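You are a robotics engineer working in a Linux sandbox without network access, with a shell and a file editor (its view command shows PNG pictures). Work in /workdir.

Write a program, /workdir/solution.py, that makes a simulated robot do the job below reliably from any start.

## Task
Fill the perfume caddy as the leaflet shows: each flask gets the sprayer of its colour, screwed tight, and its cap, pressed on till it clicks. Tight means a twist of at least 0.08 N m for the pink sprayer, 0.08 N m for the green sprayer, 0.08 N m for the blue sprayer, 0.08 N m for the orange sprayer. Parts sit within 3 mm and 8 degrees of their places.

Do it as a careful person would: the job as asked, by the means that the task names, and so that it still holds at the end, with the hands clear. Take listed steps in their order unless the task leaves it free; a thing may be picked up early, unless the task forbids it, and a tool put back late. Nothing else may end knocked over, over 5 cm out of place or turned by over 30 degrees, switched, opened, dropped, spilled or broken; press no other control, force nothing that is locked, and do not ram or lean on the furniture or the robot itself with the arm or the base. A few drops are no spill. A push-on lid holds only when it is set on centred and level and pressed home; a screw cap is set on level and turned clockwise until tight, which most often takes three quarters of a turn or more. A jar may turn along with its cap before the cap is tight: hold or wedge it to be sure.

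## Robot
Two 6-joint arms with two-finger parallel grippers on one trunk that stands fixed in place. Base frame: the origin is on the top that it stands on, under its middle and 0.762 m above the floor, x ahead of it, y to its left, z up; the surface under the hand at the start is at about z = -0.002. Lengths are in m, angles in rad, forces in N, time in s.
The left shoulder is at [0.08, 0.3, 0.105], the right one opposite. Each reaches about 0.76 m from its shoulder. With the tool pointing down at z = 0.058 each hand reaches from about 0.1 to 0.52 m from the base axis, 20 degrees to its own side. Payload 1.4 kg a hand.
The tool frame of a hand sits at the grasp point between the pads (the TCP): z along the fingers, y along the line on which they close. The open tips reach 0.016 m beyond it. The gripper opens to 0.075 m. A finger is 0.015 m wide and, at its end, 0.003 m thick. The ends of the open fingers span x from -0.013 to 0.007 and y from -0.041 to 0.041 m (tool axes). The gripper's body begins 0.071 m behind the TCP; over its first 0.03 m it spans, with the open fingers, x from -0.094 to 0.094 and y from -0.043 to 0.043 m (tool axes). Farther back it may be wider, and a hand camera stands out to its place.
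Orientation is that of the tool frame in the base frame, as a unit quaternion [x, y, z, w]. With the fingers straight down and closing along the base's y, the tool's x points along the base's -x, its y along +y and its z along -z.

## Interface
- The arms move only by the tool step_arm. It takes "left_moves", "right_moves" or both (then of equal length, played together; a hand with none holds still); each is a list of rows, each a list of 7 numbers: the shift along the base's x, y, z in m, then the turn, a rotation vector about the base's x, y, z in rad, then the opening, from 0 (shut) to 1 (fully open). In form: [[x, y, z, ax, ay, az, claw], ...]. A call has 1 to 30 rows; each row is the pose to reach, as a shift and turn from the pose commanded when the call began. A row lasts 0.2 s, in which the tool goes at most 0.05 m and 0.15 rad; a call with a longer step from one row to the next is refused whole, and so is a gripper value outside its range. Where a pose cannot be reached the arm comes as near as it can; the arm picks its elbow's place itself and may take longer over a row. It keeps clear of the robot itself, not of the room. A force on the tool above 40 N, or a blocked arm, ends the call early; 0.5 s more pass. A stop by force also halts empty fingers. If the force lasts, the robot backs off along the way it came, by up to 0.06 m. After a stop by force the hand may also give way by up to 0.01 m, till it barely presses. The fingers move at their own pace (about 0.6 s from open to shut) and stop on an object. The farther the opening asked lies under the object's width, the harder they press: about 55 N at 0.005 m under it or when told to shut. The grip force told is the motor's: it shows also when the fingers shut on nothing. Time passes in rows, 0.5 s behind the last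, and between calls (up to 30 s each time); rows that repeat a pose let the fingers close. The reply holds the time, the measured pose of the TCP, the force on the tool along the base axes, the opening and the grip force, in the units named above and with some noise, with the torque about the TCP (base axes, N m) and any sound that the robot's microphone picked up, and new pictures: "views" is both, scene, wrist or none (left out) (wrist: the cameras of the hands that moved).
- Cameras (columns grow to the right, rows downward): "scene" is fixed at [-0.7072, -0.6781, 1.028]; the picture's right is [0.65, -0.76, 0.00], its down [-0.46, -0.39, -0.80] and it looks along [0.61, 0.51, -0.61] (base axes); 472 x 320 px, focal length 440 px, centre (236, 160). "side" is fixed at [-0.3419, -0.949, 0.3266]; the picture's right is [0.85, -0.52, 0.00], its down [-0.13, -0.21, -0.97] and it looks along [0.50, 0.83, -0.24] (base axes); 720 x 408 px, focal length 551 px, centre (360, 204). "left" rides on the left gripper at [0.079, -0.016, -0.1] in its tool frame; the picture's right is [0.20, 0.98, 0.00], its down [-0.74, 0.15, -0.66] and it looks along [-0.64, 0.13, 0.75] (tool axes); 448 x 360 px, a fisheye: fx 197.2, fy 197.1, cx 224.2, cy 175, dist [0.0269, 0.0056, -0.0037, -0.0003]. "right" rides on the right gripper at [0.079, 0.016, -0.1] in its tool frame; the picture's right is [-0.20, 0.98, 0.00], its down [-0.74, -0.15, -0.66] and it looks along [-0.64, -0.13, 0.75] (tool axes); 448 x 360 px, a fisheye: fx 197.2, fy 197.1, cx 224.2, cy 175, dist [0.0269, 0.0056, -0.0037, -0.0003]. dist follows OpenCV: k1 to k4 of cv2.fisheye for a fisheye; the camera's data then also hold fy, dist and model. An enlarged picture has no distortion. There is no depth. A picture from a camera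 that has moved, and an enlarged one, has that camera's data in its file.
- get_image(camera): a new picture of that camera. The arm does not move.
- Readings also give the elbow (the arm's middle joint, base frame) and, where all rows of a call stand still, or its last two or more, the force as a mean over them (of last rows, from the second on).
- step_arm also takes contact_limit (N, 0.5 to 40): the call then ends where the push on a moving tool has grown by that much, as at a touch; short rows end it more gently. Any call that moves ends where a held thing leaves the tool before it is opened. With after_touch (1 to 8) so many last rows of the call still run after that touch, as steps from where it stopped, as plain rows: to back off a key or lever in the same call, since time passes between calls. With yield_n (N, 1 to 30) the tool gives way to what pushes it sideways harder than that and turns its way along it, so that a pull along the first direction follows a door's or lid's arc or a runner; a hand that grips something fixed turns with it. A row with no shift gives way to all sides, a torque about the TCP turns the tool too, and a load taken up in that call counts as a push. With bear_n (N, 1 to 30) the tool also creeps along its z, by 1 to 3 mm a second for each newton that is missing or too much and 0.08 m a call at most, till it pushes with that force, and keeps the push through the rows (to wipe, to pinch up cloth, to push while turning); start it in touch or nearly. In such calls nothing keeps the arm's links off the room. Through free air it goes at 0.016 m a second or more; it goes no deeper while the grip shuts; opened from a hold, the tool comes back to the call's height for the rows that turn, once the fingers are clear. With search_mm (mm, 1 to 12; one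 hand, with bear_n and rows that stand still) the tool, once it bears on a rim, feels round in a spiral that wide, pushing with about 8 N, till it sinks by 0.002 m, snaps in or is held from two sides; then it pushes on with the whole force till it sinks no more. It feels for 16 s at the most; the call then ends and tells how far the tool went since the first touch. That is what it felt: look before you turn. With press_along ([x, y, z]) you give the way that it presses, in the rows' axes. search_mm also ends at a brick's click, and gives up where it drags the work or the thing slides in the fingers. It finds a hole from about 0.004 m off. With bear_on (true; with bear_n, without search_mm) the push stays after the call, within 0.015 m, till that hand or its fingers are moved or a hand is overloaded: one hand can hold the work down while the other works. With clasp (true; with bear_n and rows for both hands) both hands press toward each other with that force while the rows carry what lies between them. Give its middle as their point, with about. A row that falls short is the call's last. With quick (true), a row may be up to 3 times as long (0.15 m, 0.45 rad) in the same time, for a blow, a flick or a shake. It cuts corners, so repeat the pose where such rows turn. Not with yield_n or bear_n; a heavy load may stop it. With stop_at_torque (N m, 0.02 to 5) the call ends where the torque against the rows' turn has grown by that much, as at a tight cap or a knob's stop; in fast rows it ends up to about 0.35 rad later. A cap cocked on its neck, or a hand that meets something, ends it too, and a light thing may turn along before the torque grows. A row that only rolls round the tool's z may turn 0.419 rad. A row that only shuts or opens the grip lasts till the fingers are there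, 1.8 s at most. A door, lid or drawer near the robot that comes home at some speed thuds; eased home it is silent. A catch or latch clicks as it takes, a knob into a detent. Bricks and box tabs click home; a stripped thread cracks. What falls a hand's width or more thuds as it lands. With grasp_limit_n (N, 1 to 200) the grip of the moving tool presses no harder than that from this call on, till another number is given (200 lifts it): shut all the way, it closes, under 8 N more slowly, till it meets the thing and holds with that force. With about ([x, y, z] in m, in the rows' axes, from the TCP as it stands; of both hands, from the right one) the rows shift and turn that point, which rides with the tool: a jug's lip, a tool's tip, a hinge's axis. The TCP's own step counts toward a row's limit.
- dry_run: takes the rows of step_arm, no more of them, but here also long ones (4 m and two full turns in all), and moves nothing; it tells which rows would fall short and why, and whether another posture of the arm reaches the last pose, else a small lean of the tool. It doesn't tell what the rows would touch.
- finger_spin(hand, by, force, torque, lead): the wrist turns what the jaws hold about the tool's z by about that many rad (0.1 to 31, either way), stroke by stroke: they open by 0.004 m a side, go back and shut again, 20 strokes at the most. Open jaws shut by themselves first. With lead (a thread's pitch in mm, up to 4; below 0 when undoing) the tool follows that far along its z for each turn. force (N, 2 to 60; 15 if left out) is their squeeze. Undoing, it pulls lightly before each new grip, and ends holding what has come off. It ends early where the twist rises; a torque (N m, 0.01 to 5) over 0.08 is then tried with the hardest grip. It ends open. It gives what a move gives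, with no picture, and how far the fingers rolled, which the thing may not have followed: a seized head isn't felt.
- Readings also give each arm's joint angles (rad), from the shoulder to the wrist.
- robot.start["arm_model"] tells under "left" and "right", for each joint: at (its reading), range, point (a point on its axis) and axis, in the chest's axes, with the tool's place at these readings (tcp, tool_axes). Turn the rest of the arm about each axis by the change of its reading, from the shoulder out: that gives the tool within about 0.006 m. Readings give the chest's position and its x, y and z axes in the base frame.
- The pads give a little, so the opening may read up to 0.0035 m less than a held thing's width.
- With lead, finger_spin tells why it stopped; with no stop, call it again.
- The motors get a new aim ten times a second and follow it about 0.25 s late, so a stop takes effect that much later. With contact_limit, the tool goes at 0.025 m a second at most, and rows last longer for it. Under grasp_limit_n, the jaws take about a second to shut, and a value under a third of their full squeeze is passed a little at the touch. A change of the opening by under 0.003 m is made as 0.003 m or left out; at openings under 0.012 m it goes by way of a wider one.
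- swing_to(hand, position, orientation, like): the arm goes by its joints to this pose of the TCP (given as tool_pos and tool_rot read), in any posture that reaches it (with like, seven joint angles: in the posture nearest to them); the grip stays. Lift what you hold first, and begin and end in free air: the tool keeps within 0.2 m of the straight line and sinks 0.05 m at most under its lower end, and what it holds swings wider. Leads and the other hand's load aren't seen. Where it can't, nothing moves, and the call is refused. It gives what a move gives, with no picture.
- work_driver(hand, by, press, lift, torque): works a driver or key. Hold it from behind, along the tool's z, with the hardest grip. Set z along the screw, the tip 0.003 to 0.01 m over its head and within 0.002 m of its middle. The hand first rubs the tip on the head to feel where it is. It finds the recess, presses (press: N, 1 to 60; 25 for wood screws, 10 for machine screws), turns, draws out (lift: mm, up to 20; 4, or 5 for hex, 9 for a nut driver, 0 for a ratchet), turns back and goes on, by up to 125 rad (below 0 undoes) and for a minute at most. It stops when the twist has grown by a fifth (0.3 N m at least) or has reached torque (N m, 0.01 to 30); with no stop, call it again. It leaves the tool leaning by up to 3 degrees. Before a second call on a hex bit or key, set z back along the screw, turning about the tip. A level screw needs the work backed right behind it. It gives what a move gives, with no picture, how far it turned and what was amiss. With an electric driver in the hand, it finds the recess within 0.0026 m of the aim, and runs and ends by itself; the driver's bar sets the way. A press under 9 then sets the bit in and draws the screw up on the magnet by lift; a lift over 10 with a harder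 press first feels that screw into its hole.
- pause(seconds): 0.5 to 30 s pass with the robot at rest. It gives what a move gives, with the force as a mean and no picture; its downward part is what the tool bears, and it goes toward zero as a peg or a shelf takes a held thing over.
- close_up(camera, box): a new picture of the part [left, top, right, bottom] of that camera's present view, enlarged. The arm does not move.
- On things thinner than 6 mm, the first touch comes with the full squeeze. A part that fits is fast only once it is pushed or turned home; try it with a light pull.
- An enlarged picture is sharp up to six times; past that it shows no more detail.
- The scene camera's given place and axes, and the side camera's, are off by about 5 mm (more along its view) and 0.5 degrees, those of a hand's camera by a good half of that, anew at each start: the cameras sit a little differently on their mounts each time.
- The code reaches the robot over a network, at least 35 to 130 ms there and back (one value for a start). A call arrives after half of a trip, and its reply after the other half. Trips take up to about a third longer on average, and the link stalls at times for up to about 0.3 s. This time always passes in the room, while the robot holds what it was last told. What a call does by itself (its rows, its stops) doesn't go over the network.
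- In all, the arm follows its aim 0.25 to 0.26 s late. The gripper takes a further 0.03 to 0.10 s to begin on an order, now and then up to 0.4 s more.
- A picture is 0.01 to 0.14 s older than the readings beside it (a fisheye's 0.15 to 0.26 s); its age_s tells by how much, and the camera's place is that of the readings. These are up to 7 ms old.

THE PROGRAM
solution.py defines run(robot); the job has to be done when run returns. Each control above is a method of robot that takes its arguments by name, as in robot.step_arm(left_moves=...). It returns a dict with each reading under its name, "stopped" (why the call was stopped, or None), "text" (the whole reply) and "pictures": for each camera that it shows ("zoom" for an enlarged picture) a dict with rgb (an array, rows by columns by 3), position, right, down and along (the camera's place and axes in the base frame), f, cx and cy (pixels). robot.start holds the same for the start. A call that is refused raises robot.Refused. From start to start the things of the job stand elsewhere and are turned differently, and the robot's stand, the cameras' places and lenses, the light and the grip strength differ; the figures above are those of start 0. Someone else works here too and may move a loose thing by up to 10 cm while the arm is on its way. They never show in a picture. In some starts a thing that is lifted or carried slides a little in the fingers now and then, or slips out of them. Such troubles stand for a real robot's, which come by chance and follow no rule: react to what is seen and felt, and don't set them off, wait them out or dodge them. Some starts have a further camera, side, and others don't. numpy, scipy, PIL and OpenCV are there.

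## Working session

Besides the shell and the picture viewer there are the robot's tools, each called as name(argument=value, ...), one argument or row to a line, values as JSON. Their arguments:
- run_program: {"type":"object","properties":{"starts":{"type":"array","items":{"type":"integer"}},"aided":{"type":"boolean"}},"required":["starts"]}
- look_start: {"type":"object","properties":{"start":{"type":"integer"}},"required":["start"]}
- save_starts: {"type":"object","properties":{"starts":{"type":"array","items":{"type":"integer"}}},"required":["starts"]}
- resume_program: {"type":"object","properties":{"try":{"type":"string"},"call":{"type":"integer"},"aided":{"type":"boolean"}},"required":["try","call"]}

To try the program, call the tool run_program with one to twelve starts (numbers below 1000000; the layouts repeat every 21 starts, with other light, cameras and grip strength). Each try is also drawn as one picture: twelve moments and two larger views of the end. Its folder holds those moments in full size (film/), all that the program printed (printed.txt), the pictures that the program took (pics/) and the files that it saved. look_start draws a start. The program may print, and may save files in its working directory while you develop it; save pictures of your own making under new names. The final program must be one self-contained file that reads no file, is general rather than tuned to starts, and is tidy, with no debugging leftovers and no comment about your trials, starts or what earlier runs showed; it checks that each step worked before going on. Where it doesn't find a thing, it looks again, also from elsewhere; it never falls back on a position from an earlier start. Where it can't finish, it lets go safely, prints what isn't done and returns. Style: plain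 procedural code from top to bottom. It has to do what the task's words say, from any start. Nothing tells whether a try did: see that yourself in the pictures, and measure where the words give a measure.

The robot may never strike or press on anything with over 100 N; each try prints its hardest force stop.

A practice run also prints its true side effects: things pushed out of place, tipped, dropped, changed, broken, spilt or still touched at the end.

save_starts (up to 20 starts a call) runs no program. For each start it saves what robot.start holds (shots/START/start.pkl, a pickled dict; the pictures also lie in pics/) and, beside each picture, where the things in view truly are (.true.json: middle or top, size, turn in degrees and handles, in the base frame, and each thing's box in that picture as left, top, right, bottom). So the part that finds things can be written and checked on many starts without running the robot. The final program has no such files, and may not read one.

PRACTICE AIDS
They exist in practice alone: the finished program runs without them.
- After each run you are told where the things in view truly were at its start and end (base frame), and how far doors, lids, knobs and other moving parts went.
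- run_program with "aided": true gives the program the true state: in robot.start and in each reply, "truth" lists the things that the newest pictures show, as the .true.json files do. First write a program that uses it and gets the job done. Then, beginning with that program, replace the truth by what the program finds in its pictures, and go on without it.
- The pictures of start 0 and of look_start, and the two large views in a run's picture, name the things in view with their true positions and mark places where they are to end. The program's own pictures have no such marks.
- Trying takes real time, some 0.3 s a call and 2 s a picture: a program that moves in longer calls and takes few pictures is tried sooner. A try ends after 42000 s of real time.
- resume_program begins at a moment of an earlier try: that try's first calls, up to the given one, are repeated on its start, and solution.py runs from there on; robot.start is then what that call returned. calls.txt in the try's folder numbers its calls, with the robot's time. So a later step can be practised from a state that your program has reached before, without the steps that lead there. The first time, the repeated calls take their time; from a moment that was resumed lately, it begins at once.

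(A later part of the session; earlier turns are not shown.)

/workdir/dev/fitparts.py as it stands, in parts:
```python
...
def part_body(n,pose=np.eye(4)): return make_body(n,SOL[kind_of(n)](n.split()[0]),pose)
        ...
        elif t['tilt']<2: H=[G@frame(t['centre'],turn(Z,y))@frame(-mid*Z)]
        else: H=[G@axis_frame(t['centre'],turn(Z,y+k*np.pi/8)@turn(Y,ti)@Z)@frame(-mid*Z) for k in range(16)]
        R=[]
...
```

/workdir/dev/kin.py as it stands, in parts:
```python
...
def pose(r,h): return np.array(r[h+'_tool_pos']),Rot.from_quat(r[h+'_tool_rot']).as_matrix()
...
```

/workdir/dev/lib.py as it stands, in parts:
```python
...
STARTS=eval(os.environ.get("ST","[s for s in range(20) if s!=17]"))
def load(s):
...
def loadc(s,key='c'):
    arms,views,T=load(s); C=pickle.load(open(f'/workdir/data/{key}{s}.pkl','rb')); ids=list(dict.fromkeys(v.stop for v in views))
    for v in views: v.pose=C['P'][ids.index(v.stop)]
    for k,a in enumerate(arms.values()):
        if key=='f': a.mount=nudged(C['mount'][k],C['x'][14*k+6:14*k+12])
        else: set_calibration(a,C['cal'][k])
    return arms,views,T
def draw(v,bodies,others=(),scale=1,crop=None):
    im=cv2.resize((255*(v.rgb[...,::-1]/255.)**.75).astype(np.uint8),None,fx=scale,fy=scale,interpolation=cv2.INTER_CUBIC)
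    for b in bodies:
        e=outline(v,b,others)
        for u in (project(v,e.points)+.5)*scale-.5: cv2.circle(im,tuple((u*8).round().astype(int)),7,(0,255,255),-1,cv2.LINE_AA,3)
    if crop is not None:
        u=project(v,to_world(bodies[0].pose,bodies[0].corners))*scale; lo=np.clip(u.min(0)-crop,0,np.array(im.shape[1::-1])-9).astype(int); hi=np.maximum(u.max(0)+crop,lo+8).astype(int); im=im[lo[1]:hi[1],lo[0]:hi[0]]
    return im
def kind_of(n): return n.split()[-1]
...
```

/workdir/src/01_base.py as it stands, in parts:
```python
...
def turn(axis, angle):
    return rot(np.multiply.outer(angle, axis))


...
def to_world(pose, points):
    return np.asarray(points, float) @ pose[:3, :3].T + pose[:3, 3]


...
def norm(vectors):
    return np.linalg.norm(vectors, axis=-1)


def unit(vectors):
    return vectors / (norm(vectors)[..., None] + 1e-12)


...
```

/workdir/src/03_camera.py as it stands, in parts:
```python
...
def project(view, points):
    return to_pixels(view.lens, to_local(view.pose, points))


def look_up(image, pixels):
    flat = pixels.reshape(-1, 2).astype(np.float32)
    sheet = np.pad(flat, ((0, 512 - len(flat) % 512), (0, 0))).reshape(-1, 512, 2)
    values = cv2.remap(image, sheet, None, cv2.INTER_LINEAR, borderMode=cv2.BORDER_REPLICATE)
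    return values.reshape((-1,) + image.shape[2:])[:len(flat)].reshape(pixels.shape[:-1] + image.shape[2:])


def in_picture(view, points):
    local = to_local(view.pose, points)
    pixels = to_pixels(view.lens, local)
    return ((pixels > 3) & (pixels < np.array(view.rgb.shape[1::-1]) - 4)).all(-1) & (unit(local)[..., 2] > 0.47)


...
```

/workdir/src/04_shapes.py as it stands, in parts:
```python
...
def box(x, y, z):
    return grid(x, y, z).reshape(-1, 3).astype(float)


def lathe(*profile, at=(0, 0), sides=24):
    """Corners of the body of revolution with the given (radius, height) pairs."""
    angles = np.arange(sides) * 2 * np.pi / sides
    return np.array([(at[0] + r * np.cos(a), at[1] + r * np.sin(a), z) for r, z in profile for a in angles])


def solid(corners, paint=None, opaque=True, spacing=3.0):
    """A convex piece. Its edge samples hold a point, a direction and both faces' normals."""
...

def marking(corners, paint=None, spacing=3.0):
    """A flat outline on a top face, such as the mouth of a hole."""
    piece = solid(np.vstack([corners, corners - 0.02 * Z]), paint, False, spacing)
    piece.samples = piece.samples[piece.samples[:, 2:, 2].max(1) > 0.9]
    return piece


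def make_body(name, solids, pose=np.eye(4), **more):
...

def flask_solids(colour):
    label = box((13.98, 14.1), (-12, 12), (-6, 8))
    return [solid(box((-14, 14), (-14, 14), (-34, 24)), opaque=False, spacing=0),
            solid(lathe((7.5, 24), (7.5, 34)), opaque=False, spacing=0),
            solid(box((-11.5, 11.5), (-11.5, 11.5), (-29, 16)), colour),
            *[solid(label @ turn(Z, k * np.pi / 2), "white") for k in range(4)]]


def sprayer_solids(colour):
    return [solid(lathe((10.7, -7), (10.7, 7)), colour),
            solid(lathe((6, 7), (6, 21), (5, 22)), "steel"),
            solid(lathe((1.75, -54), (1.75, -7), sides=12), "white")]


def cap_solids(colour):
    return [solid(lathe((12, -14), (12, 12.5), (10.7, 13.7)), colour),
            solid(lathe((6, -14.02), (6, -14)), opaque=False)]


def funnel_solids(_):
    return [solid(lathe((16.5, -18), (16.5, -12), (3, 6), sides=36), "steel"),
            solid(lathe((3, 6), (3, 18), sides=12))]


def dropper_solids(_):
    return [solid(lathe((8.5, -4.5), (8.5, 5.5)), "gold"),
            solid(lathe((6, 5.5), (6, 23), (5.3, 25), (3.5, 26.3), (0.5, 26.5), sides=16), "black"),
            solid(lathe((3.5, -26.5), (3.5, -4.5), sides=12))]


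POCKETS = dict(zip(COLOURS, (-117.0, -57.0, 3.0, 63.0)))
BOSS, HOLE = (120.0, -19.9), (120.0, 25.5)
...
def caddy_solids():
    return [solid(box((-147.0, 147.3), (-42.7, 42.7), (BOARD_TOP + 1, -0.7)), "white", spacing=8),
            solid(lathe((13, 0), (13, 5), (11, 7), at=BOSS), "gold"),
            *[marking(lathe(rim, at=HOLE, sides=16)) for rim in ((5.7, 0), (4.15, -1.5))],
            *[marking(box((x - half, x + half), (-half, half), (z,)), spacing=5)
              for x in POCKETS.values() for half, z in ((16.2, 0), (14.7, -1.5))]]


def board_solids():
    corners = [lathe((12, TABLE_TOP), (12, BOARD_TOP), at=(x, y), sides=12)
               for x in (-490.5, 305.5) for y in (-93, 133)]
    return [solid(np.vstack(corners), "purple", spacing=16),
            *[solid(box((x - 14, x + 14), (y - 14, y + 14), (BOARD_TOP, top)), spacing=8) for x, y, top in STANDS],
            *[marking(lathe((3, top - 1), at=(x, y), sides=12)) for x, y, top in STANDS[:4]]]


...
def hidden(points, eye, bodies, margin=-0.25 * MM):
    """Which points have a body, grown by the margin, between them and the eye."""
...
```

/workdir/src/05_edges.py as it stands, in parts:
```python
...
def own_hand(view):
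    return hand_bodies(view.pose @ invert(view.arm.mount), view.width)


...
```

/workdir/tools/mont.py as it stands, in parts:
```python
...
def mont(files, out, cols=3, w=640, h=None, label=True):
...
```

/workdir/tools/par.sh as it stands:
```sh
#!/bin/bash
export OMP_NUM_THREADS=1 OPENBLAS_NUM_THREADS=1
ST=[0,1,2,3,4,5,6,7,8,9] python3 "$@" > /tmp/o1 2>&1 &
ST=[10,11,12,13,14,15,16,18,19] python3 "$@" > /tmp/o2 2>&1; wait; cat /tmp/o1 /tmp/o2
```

View /tmp/m.png

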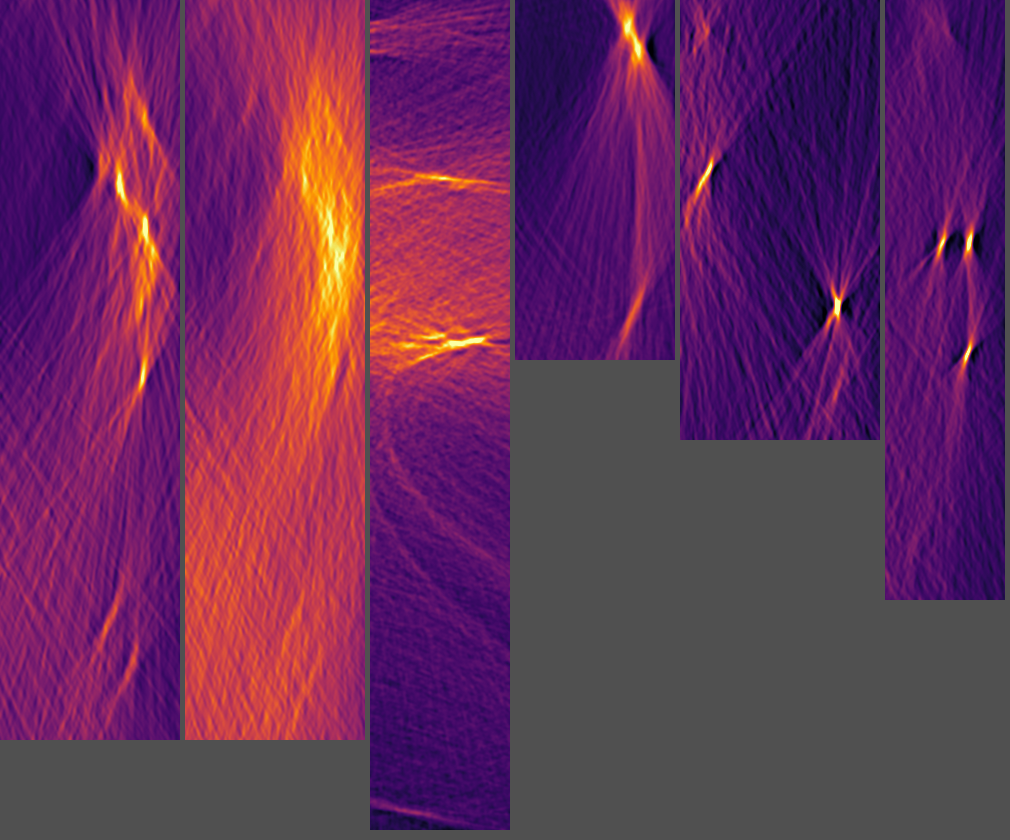

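```bash
cd /workdir && python3 - <<'E'
s=open('src/04_shapes.py').read()
a=s.index('def flask_solids'); b=s.index('POCKETS =')
s=s[:a]+'''def flask_solids(colour):
    label = box((14.1, 14.2), (-11, 11), (-1, 14))
    return [solid(box((-14, 14), (-14, 14), (-34, 25)), opaque=False, spacing=0),
            solid(lathe((7.5, 25), (7.5, 34)), opaque=False, spacing=0),
            solid(box((-11.6, 11.6), (-11.6, 11.6), (-26, 18.5)), colour),
            *[solid(label @ turn(Z, k * np.pi / 2), "white") for k in range(4)]]


def sprayer_solids(colour):
    return [solid(lathe((10.8, -8), (10.8, 8)), colour),
            solid(lathe((6.2, 8), (6.2, 21), (5.2, 22)), "steel"),
            solid(lathe((1.55, -54), (1.55, -8), sides=12), "white")]


def cap_solids(colour):
    return [solid(lathe((12.3, -14), (12.3, 12.5), (11, 14)), colour),
            solid(lathe((6.5, -14.02), (6.5, -14)), opaque=False)]


def funnel_solids(_):
    return [solid(lathe((15.8, -18), (15.8, -9), (3, 5), sides=36), "steel"),
            solid(lathe((3, 5), (3, 18), sides=12))]


def dropper_solids(_):
    return [solid(lathe((8.5, -5.5), (8.5, 5.5)), "gold"),
            solid(lathe((5.7, 5.5), (6.3, 22), (5.6, 24.8), (3.8, 26.3), (0.5, 26.5), sides=16), "black"),
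            solid(lathe((3.6, -26.5), (3.6, -5.5), sides=12))]


'''+s[b:]
open('src/04_shapes.py','w').write(s)
E
sed -i 's/for k in range(16)\]/for k in range(16)]/' dev/fitparts.py; NEW=1 tools/par.sh dev/fitparts.py | cut -c1-200 | head -5; python3 dev/tomo.py
cat > /tmp/a.py <<'E'
__name__='x'; exec(open('dev/fitparts.py').read())
L=[]
for s,ns in((9,['orange scent flask','blue scent flask','orange sprayer']),(19,['orange scent flask']),(14,['blue flask cap','pink flask cap','dropper']),(0,['little funnel','dropper','pink sprayer'])):
    arms,views,T=loadc(s,'f'); P=pickle.load(open(f'data/p{s}.pkl','rb'))
    for n in ns:
        V=sorted([v for v in views if v.tag==n],key=lambda v:norm(v.pose[:3,3]-P[n][:3,3])); L+=[draw(v,[part_body(n,P[n])],scale=1.5,crop=25) for v in V[:2]]
mont(L,'/tmp/m.png',5,330)
E
python3 /tmp/a.py
```

```text
0 fl 0.53/0 3.0 fl 0.58/0 2.4 fl 0.56/0 2.8 fl 0.57/0 2.3 fu 0.71/11 1.5 dr 0.55/0 2.0 sp 0.63/12 2.7 ca 0.60/0 3.2 sp 0.58/12 2.4 ca 0.64/0 2.8 sp 0.65/12 1.6 ca 0.56/0 2.2 sp 0.65/12 1.0 ca 0.59/0 3
1 fl 0.55/0 2.3 fl 0.53/0 1.6 fl 0.63/0 1.5 fl 0.64/0 1.1 fu 0.57/0 1.2 dr 0.58/0 1.1 sp 0.61/12 1.3 ca 0.72/0 2.9 sp 0.61/12 2.2 ca 0.55/0 1.7 sp 0.62/12 0.6 ca 0.58/0 1.1 sp 0.66/12 1.1 ca 0.63/0 1.
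2 fl 0.54/0 3.2 fl 0.55/0 3.6 fl 0.63/0 2.4 fl 0.58/0 2.7 fu 0.67/0 2.0 dr 0.60/0 1.1 sp 0.42/12 2.9 ca 0.52/0 2.9 sp 0.63/12 2.6 ca 0.58/0 2.0 sp 0.57/0 1.8 ca 0.64/0 1.8 sp 0.54/0 2.1 ca 0.64/0 1.7
3 fl 0.56/0 1.3 fl 0.56/0 1.2 fl 0.62/0 0.7 fl 0.59/0 1.3 fu 0.63/0 1.4 dr 0.70/0 0.7 sp 0.60/12 0.8 ca 0.52/0 0.5 sp 0.60/12 1.0 ca 0.60/0 1.0 sp 0.66/12 1.5 ca 0.63/0 0.7 sp 0.69/12 1.1 ca 0.65/0 1.
4 fl 0.55/0 2.5 fl 0.59/0 1.4 fl 0.62/0 1.2 fl 0.60/0 1.3 fu 0.59/0 0.6 dr 0.58/0 1.2 sp 0.62/12 1.5 ca 0.52/0 2.3 sp 0.57/12 2.0 ca 0.54/0 2.4 sp 0.64/12 1.1 ca 0.54/0 0.7 sp 0.57/12 0.6 ca 0.60/11 1
flask 152
[(14.5, 14.3, 1.0), (14.2, -0.6, 0.9), (11.9, 18.3, 0.8), (15.0, 11.9, 0.6), (14.6, 24.7, 0.6), (15.1, 23.7, 0.6), (14.0, 7.2, 0.6), (13.1, -29.2, 0.5)]
[(14.5, 14.2, 1.0), (15.6, 11.4, 0.9), (15.0, 11.4, 0.9), (15.3, 10.6, 0.9), (14.7, 12.5, 0.9), (14.9, 4.8, 0.9), (11.9, 18.7, 0.9), (14.0, 8.4, 0.8)]
2 blue 26388 merit 0.50 mid [ 0.01  0.01 -4.46] half [11.57 11.59 21.89] z [-26.35  17.43]
3 white 8998 merit 0.64 mid [14.2  -0.01  6.43] half [ 0.05 11.03  6.98] z [-0.55 13.41]
4 white 9211 merit 0.65 mid [ -0.   -14.19   6.46] half [11.02  0.05  6.99] z [-0.53 13.45]
5 white 9142 merit 0.65 mid [-14.16   0.     6.46] half [ 0.05 11.04  7.02] z [-0.56 13.48]
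6 white 9008 merit 0.64 mid [ 0.   14.19  6.38] half [11.02  0.05  7.  ] z [-0.62 13.39]
sprayer 152
[(10.6, -7.9, 1.0), (8.1, -8.1, 0.9), (7.7, 8.3, 0.7), (6.2, -7.5, 0.7), (3.6, -8.2, 0.6), (6.4, -9.1, 0.5), (7.2, -8.7, 0.5), (4.9, -9.4, 0.5)]
0 blue 8599 merit 0.60 mid [ 0.   -0.09 -0.08] half [11.1  10.59  7.98] z [-8.06  7.9 ]
1 steel 7532 merit 0.57 mid [-0.01 -0.07 15.05] half [6.48 6.48 7.01] z [ 8.03 22.06]
2 white 8051 merit 0.65 mid [  0.     0.08 -30.68] half [ 1.6   1.35 23.1 ] z [-53.79  -7.58]
cap 153
[(12.5, 12.9, 1.0), (11.3, 14.7, 0.9), (12.0, -13.3, 0.7), (12.5, -0.8, 0.4), (12.4, -4.7, 0.4), (12.4, -3.9, 0.4), (10.1, 17.9, 0.4), (12.5, 3.7, 0.4)]
0 blue 20260 merit 0.63 mid [0.01 0.   0.28] half [12.56 12.56 13.7 ] z [-13.42  13.98]
funnel 33
[(15.7, -8.4, 1.0), (2.8, 5.1, 0.7), (2.4, 4.4, 0.7), (2.5, 19.4, 0.3)]
0 steel 2495 merit 0.64 mid [ 0.01  0.02 -5.95] half [16.05 16.06 11.45] z [-17.41   5.5 ]
1 None 762 merit 0.73 mid [-0.   -0.01 11.75] half [3.05 3.07 6.45] z [ 5.3 18.2]
dropper 59
[(8.4, 5.6, 1.0), (8.2, -5.4, 0.9), (5.7, 5.7, 0.8), (6.4, 8.4, 0.3), (8.5, -1.1, 0.3), (7.2, -9.7, 0.3)]
0 gold 2056 merit 0.68 mid [ 0.01 -0.01  0.18] half [8.5  8.5  5.42] z [-5.24  5.6 ]
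1 black 3075 merit 0.54 mid [ 0.01 -0.01 16.57] half [ 6.59  6.56 10.95] z [ 5.62 27.51]
2 None 502 merit 0.74 mid [  0.06  -0.01 -15.46] half [3.57 3.61 9.96] z [-25.41  -5.5 ]
```

View /tmp/m.png

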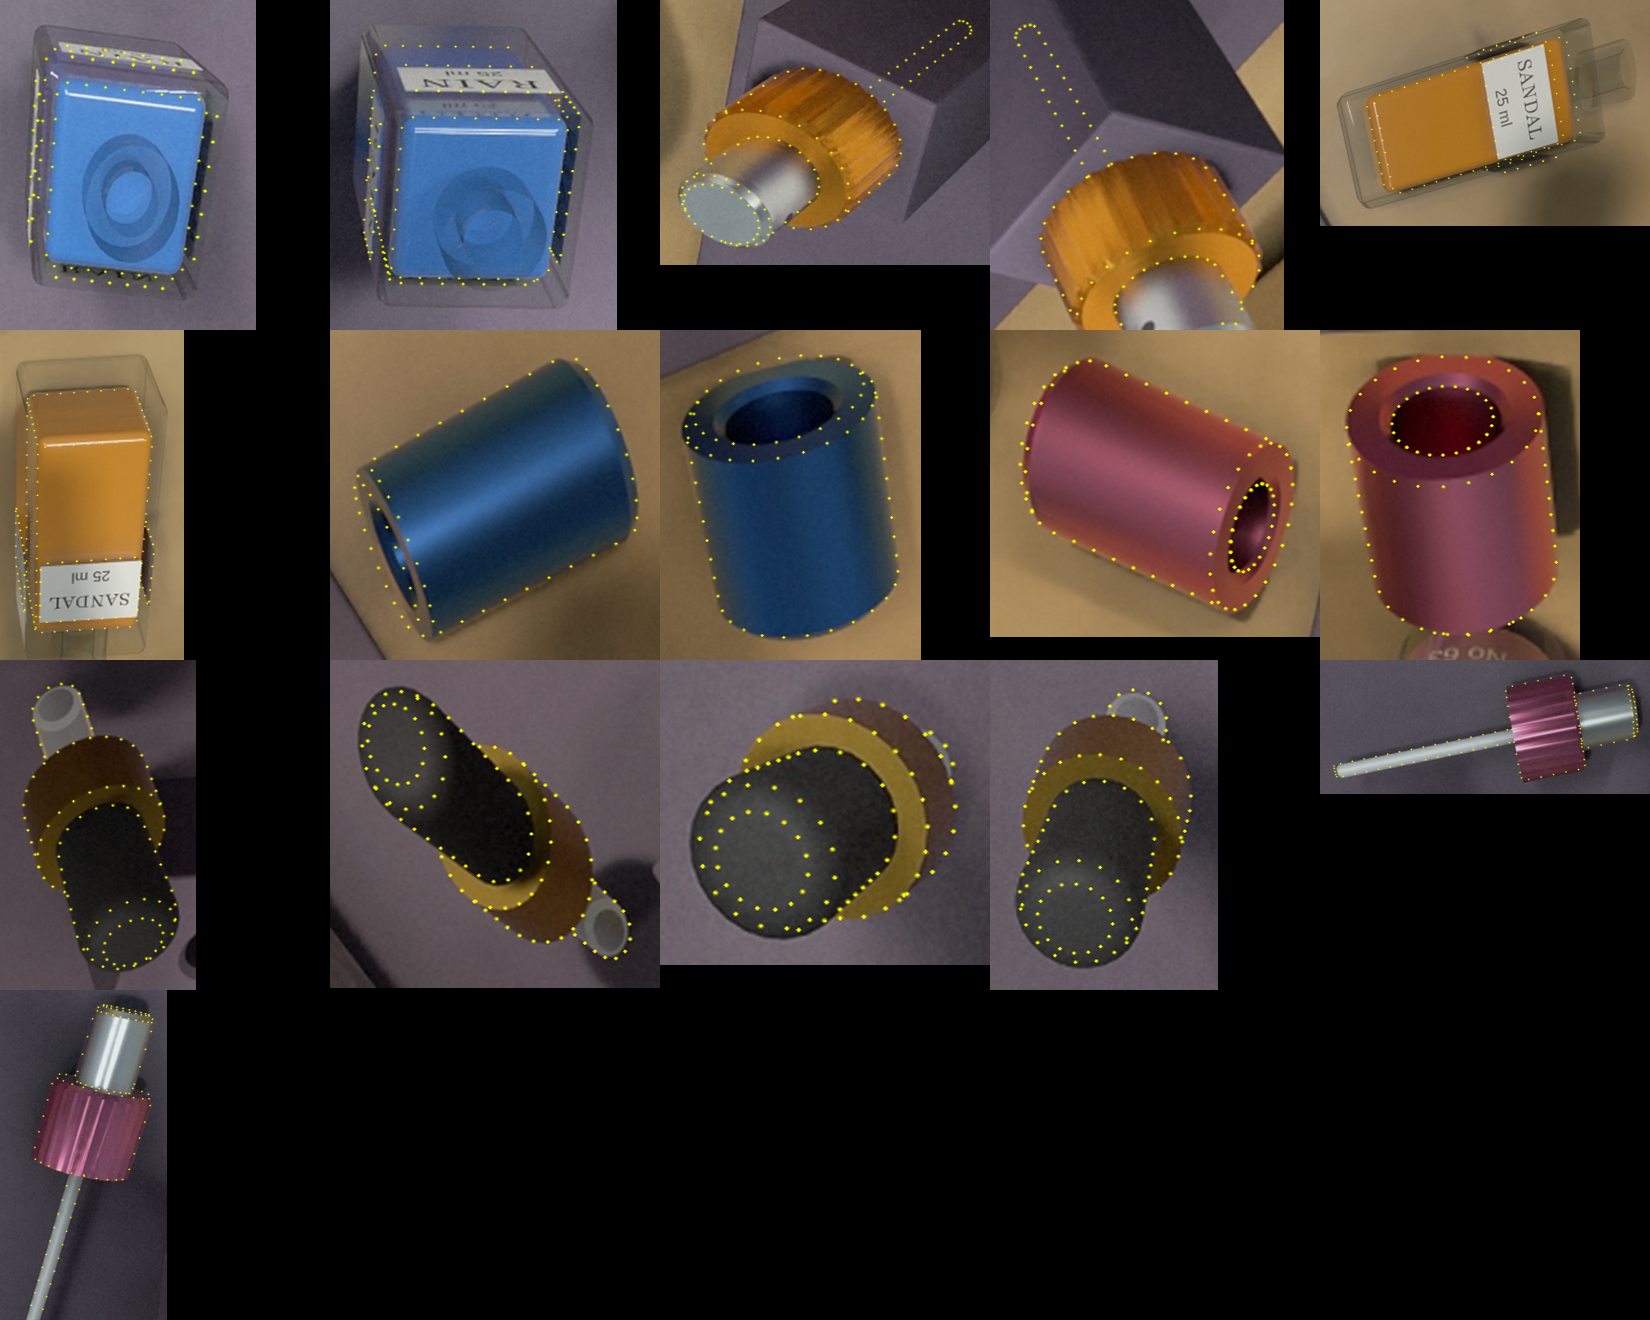

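```bash
cd /workdir && python3 - <<'E'
s=open('src/04_shapes.py').read()
a=s.index('def flask_solids'); b=s.index('POCKETS =')
s=s[:a]+'''def flask_solids(colour):
    label = box((14.1, 14.2), (-11, 11), (-0.55, 13.45))
    return [solid(box((-14, 14), (-14, 14), (-34, 24.5)), opaque=False, spacing=0),
            solid(lathe((7.3, 24.5), (7.3, 34)), opaque=False, spacing=0),
            solid(box((-11.6, 11.6), (-11.6, 11.6), (-26.5, 17.7)), colour),
            *[solid(label @ turn(Z, k * np.pi / 2), "white") for k in range(4)]]


def sprayer_solids(colour):
    return [solid(lathe((10.9, -8), (10.9, 8)), colour),
            solid(lathe((6.5, 8), (6.5, 21), (5.5, 22), sides=16), "steel"),
            solid(lathe((1.6, -54), (1.6, -8), sides=14), "white")]


def cap_solids(colour):
    return [solid(lathe((12.55, -13.6), (12.55, 12.6), (11.3, 14)), colour),
            *[marking(lathe(rim), facing=-1) for rim in ((8.1, -13.6), (6.6, -12.3))]]


def funnel_solids(_):
    return [solid(lathe((16, -18), (16, -8.6), (3, 5.3), sides=36), "steel"),
            solid(lathe((3.05, 5.3), (3.05, 18), sides=14))]


def dropper_solids(_):
    return [solid(lathe((8.5, -5.3), (8.5, 5.6)), "gold"),
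            solid(lathe((5.7, 5.6), (6.6, 10), (6.6, 22), (5.8, 25), (4.2, 26.7), (1, 27.5), sides=16), "black"),
            solid(lathe((3.6, -26.5), (3.6, -5.3), sides=14))]


'''+s[b:]
s=s.replace('''def marking(corners, paint=None, spacing=3.0):
    """A flat outline on a top face, such as the mouth of a hole."""
    piece = solid(np.vstack([corners, corners - 0.02 * Z]), paint, False, spacing)
    piece.samples = piece.samples[piece.samples[:, 2:, 2].max(1) > 0.9]''','''def marking(corners, facing=1, spacing=3.0):
    """A flat outline on a top or bottom face, such as the mouth of a hole."""
    piece = solid(np.vstack([corners, corners - 0.02 * Z]), None, False, spacing)
    piece.samples = piece.samples[piece.samples[:, 2:, 2].max(1) > 0.9]
    piece.samples[:, 2:] = unit(facing * Z + 0.35 * np.cross(piece.samples[:, 1:2], [Z, -Z]))''')
open('src/04_shapes.py','w').write(s)
E
NEW=1 tools/par.sh dev/fitparts.py >/dev/null
cat > dev/colstats.py <<'E'
__name__='x'; exec(open('dev/fitparts.py').read())
S={}; rng=np.random.default_rng(0)
for s in STARTS:
    arms,views,T=loadc(s,'f'); F=pickle.load(open(f'data/f{s}.pkl','rb')); P=pickle.load(open(f'data/p{s}.pkl','rb'))
    rig=make_body('rig',caddy_solids()+board_solids(),F['rig']); B=[part_body(n,p) for n,p in P.items()]; o=[]
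    def samp(v,pts,bodies):
        pts=pts[in_picture(v,pts)&(norm(pts-v.pose[:3,3])<.4)]; pts=pts[~hidden(pts,v.pose[:3,3],bodies)&~hidden(pts,v.pose[:3,3],own_hand(v),.002)]
        return look_up(cv2.GaussianBlur(v.rgb.astype(np.float32),(0,0),.8),project(v,pts))
    for a in arms.values():
        V=[v for v in views if v.arm is a and v.tag!='wide']
        W=np.vstack([samp(v,to_world(rig.pose,rng.uniform([-.14,.02,0],[.1,.04,0],(20,3))),B) for v in V]); w=np.median(W/W.mean(1)[:,None],0); o.append(w)
        add=lambda k,x:S.setdefault(k,[]).append(x/w)
        add('caddy',W)
        for v in V:
            add('board',samp(v,to_world(rig.pose,rng.uniform([-.49,-.1,-.028],[.31,.14,-.028],(60,3))),B+[rig]))
            add('table',samp(v,to_world(rig.pose,rng.uniform([-.49,-.15,-.034],[.31,.2,-.034],(100,3))),B+[rig]))
            for b in B:
                if v.tag in(b.name,'tile') and in_picture(v,b.pose[:3,3]):
                    for p in b.solids:
                        if p.paint:
                            pts=to_world(b.pose,p.middle+(p.samples[rng.integers(len(p.samples),size=12),0]-p.middle)*rng.uniform(.2,.8,(12,1)))
                            add(p.paint+' '+kind_of(b.name),samp(v,pts,[rig]+[c for c in B if c is not b]+[Record(pose=b.pose,solids=[q for q in b.solids if q is not p])]))
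        x=np.vstack(S['board'][-len(V):]); o.append(np.median(x/x.mean(1)[:,None],0)); x=np.vstack(S['table'][-len(V):]); o.append(np.median(x/x.mean(1)[:,None],0))
    print(s,*o)
S={k:np.vstack(v) for k,v in S.items()}; pickle.dump(S,open('data/col.pkl','wb'))
for k,x in sorted(S.items()):
    h=cv2.cvtColor(x[None].astype(np.float32),cv2.COLOR_RGB2HSV)[0]; H=(h[:,0]+100)%360-100 if 'blue' not in k and 'board' not in k else h[:,0]
    p=[3,15,50,85,97]; print('%-15s'%k,len(x),'H',np.percentile(H,p).round(),'S',np.percentile(h[:,1],p),'V',np.percentile(h[:,2],p).round())
E
python3 dev/colstats.py
```

```text
0 [0.98 1.02 1.  ] [1.02 0.9  1.08] [1.27 1.03 0.69] [1.03 1.01 0.96] [1.03 0.9  1.07] [1.27 1.03 0.69]
1 [1.   1.01 0.99] [1.02 0.9  1.08] [1.28 1.03 0.69] [1.   1.01 0.99] [1.02 0.9  1.08] [1.27 1.03 0.7 ]
2 [1.05 1.02 0.94] [1.03 0.9  1.07] [1.28 1.03 0.68] [1.02 1.01 0.97] [1.02 0.9  1.07] [1.26 1.03 0.71]
3 [1.03 1.02 0.95] [1.03 0.9  1.07] [1.28 1.03 0.68] [1.05 1.01 0.93] [1.03 0.9  1.08] [1.26 1.03 0.71]
4 [1.03 1.01 0.95] [1.03 0.9  1.07] [1.28 1.03 0.68] [1.02 1.02 0.96] [1.02 0.9  1.08] [1.27 1.03 0.7 ]
5 [1.02 1.01 0.97] [1.02 0.9  1.08] [1.26 1.03 0.7 ] [1.03 1.02 0.95] [1.03 0.9  1.07] [1.29 1.03 0.68]
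6 [1.03 1.01 0.96] [1.03 0.9  1.07] [1.28 1.03 0.69] [1.05 1.01 0.94] [1.03 0.9  1.07] [1.27 1.03 0.69]
7 [1.07 1.01 0.92] [1.03 0.89 1.07] [1.3  1.03 0.66] [1.07 1.01 0.93] [1.03 0.89 1.07] [1.29 1.03 0.67]
8 [0.95 1.02 1.03] [1.01 0.9  1.08] [1.28 1.03 0.69] [0.98 1.01 1.01] [1.02 0.9  1.08] [1.27 1.03 0.69]
9 [1.   1.01 1.  ] [1.02 0.9  1.07] [1.27 1.03 0.69] [1.   1.01 0.99] [1.02 0.9  1.08] [1.26 1.03 0.7 ]
10 [1.07 1.02 0.91] [1.03 0.9  1.07] [1.26 1.03 0.71] [1.07 1.02 0.91] [1.03 0.9  1.07] [1.26 1.03 0.7 ]
11 [1.04 1.01 0.95] [1.03 0.9  1.07] [1.25 1.03 0.71] [1.08 1.   0.92] [1.03 0.9  1.07] [1.27 1.03 0.7 ]
12 [1.01 1.01 0.98] [1.02 0.9  1.08] [1.28 1.03 0.7 ] [1.01 1.02 0.97] [1.02 0.9  1.08] [1.27 1.03 0.69]
13 [1.01 1.01 0.98] [1.02 0.9  1.08] [1.27 1.04 0.69] [0.96 1.02 1.02] [1.02 0.9  1.08] [1.26 1.03 0.7 ]
14 [1.07 1.02 0.91] [1.03 0.9  1.07] [1.27 1.03 0.69] [1.07 1.01 0.93] [1.03 0.9  1.07] [1.28 1.03 0.69]
15 [0.96 1.   1.03] [1.01 0.9  1.08] [1.25 1.03 0.71] [1. 1. 1.] [1.02 0.9  1.09] [1.26 1.03 0.7 ]
16 [1.01 1.01 0.98] [1.02 0.9  1.08] [1.27 1.03 0.69] [0.99 1.01 1.  ] [1.02 0.9  1.08] [1.26 1.03 0.71]
18 [0.95 1.01 1.03] [1.02 0.9  1.08] [1.24 1.03 0.73] [0.96 1.01 1.03] [1.01 0.9  1.08] [1.26 1.03 0.71]
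19 [0.96 1.02 1.02] [1.03 0.9  1.06] [1.29 1.03 0.68] [1.   1.01 0.98] [1.02 0.9  1.08] [1.27 1.03 0.7 ]
black dropper   1915 H [-87.  20. 215. 232. 251.] S [0.01 0.03 0.06 0.11 0.19] V [ 9. 15. 34. 53. 65.]
blue cap        2917 H [193. 214. 217. 218. 228.] S [0.3  0.67 0.78 0.83 0.87] V [ 48.  63. 101. 236. 271.]
blue flask      2699 H [ 18. 216. 218. 229. 279.] S [0.04 0.14 0.61 0.75 0.77] V [ 47.  72. 128. 182. 227.]
blue sprayer    1713 H [209. 214. 217. 219. 229.] S [0.39 0.64 0.78 0.85 0.91] V [ 31.  52.  91. 176. 238.]
board           9428 H [267. 276. 282. 288. 294.] S [0.13 0.15 0.16 0.18 0.22] V [ 34.  55.  79. 102. 120.]
caddy           3744 H [-78.  -4.  74. 215. 240.] S [0.   0.   0.01 0.03 0.05] V [ 77. 105. 156. 201. 233.]
gold dropper    972 H [29. 34. 39. 42. 45.] S [0.51 0.67 0.77 0.86 0.91] V [ 14.  28.  50.  82. 176.]
green cap       2253 H [118. 125. 127. 131. 134.] S [0.24 0.53 0.59 0.64 0.7 ] V [ 24.  43.  87. 159. 240.]
green flask     3161 H [ -2.  44. 125. 130. 159.] S [0.04 0.08 0.41 0.53 0.57] V [ 32.  53.  95. 142. 188.]
green sprayer   2827 H [117. 123. 127. 130. 134.] S [0.29 0.47 0.59 0.65 0.73] V [ 27.  45.  79. 146. 223.]
orange cap      2584 H [20. 26. 32. 34. 55.] S [0.22 0.72 0.91 0.95 0.98] V [ 58.  75. 104. 230. 254.]
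orange flask    2597 H [-7. 21. 29. 32. 40.] S [0.03 0.13 0.68 0.85 0.9 ] V [ 54.  83. 149. 201. 239.]
orange sprayer  1606 H [11. 27. 31. 34. 41.] S [0.26 0.58 0.89 0.96 0.99] V [ 41.  67. 115. 197. 242.]
pink cap        2681 H [-44. -30. -25. -21.  -9.] S [0.11 0.5  0.53 0.59 0.7 ] V [ 41.  64. 112. 209. 264.]
pink flask      2938 H [-32. -23. -20.  -5.  32.] S [0.06 0.16 0.45 0.51 0.53] V [ 45.  66. 119. 179. 209.]
pink sprayer    2494 H [-43. -28. -24. -19. -11.] S [0.15 0.38 0.54 0.6  0.73] V [ 39.  62. 102. 184. 244.]
steel funnel    1641 H [-70.  23. 207. 217. 236.] S [0.01 0.04 0.1  0.18 0.47] V [ 40.  56.  80. 116. 179.]
steel sprayer   7431 H [-83.   2. 205. 221. 242.] S [0.01 0.03 0.07 0.15 0.33] V [ 41.  60.  95. 176. 254.]
table           3162 H [31. 33. 35. 36. 37.] S [0.27 0.34 0.45 0.5  0.55] V [ 62. 105. 150. 189. 219.]
white flask     30697 H [-88. -45.  18. 108. 238.] S [0.02 0.05 0.09 0.32 0.62] V [ 24.  42.  75. 122. 166.]
white sprayer   7841 H [-83.  36. 216. 229. 247.] S [0.01 0.02 0.04 0.05 0.15] V [ 71. 117. 167. 218. 247.]
```

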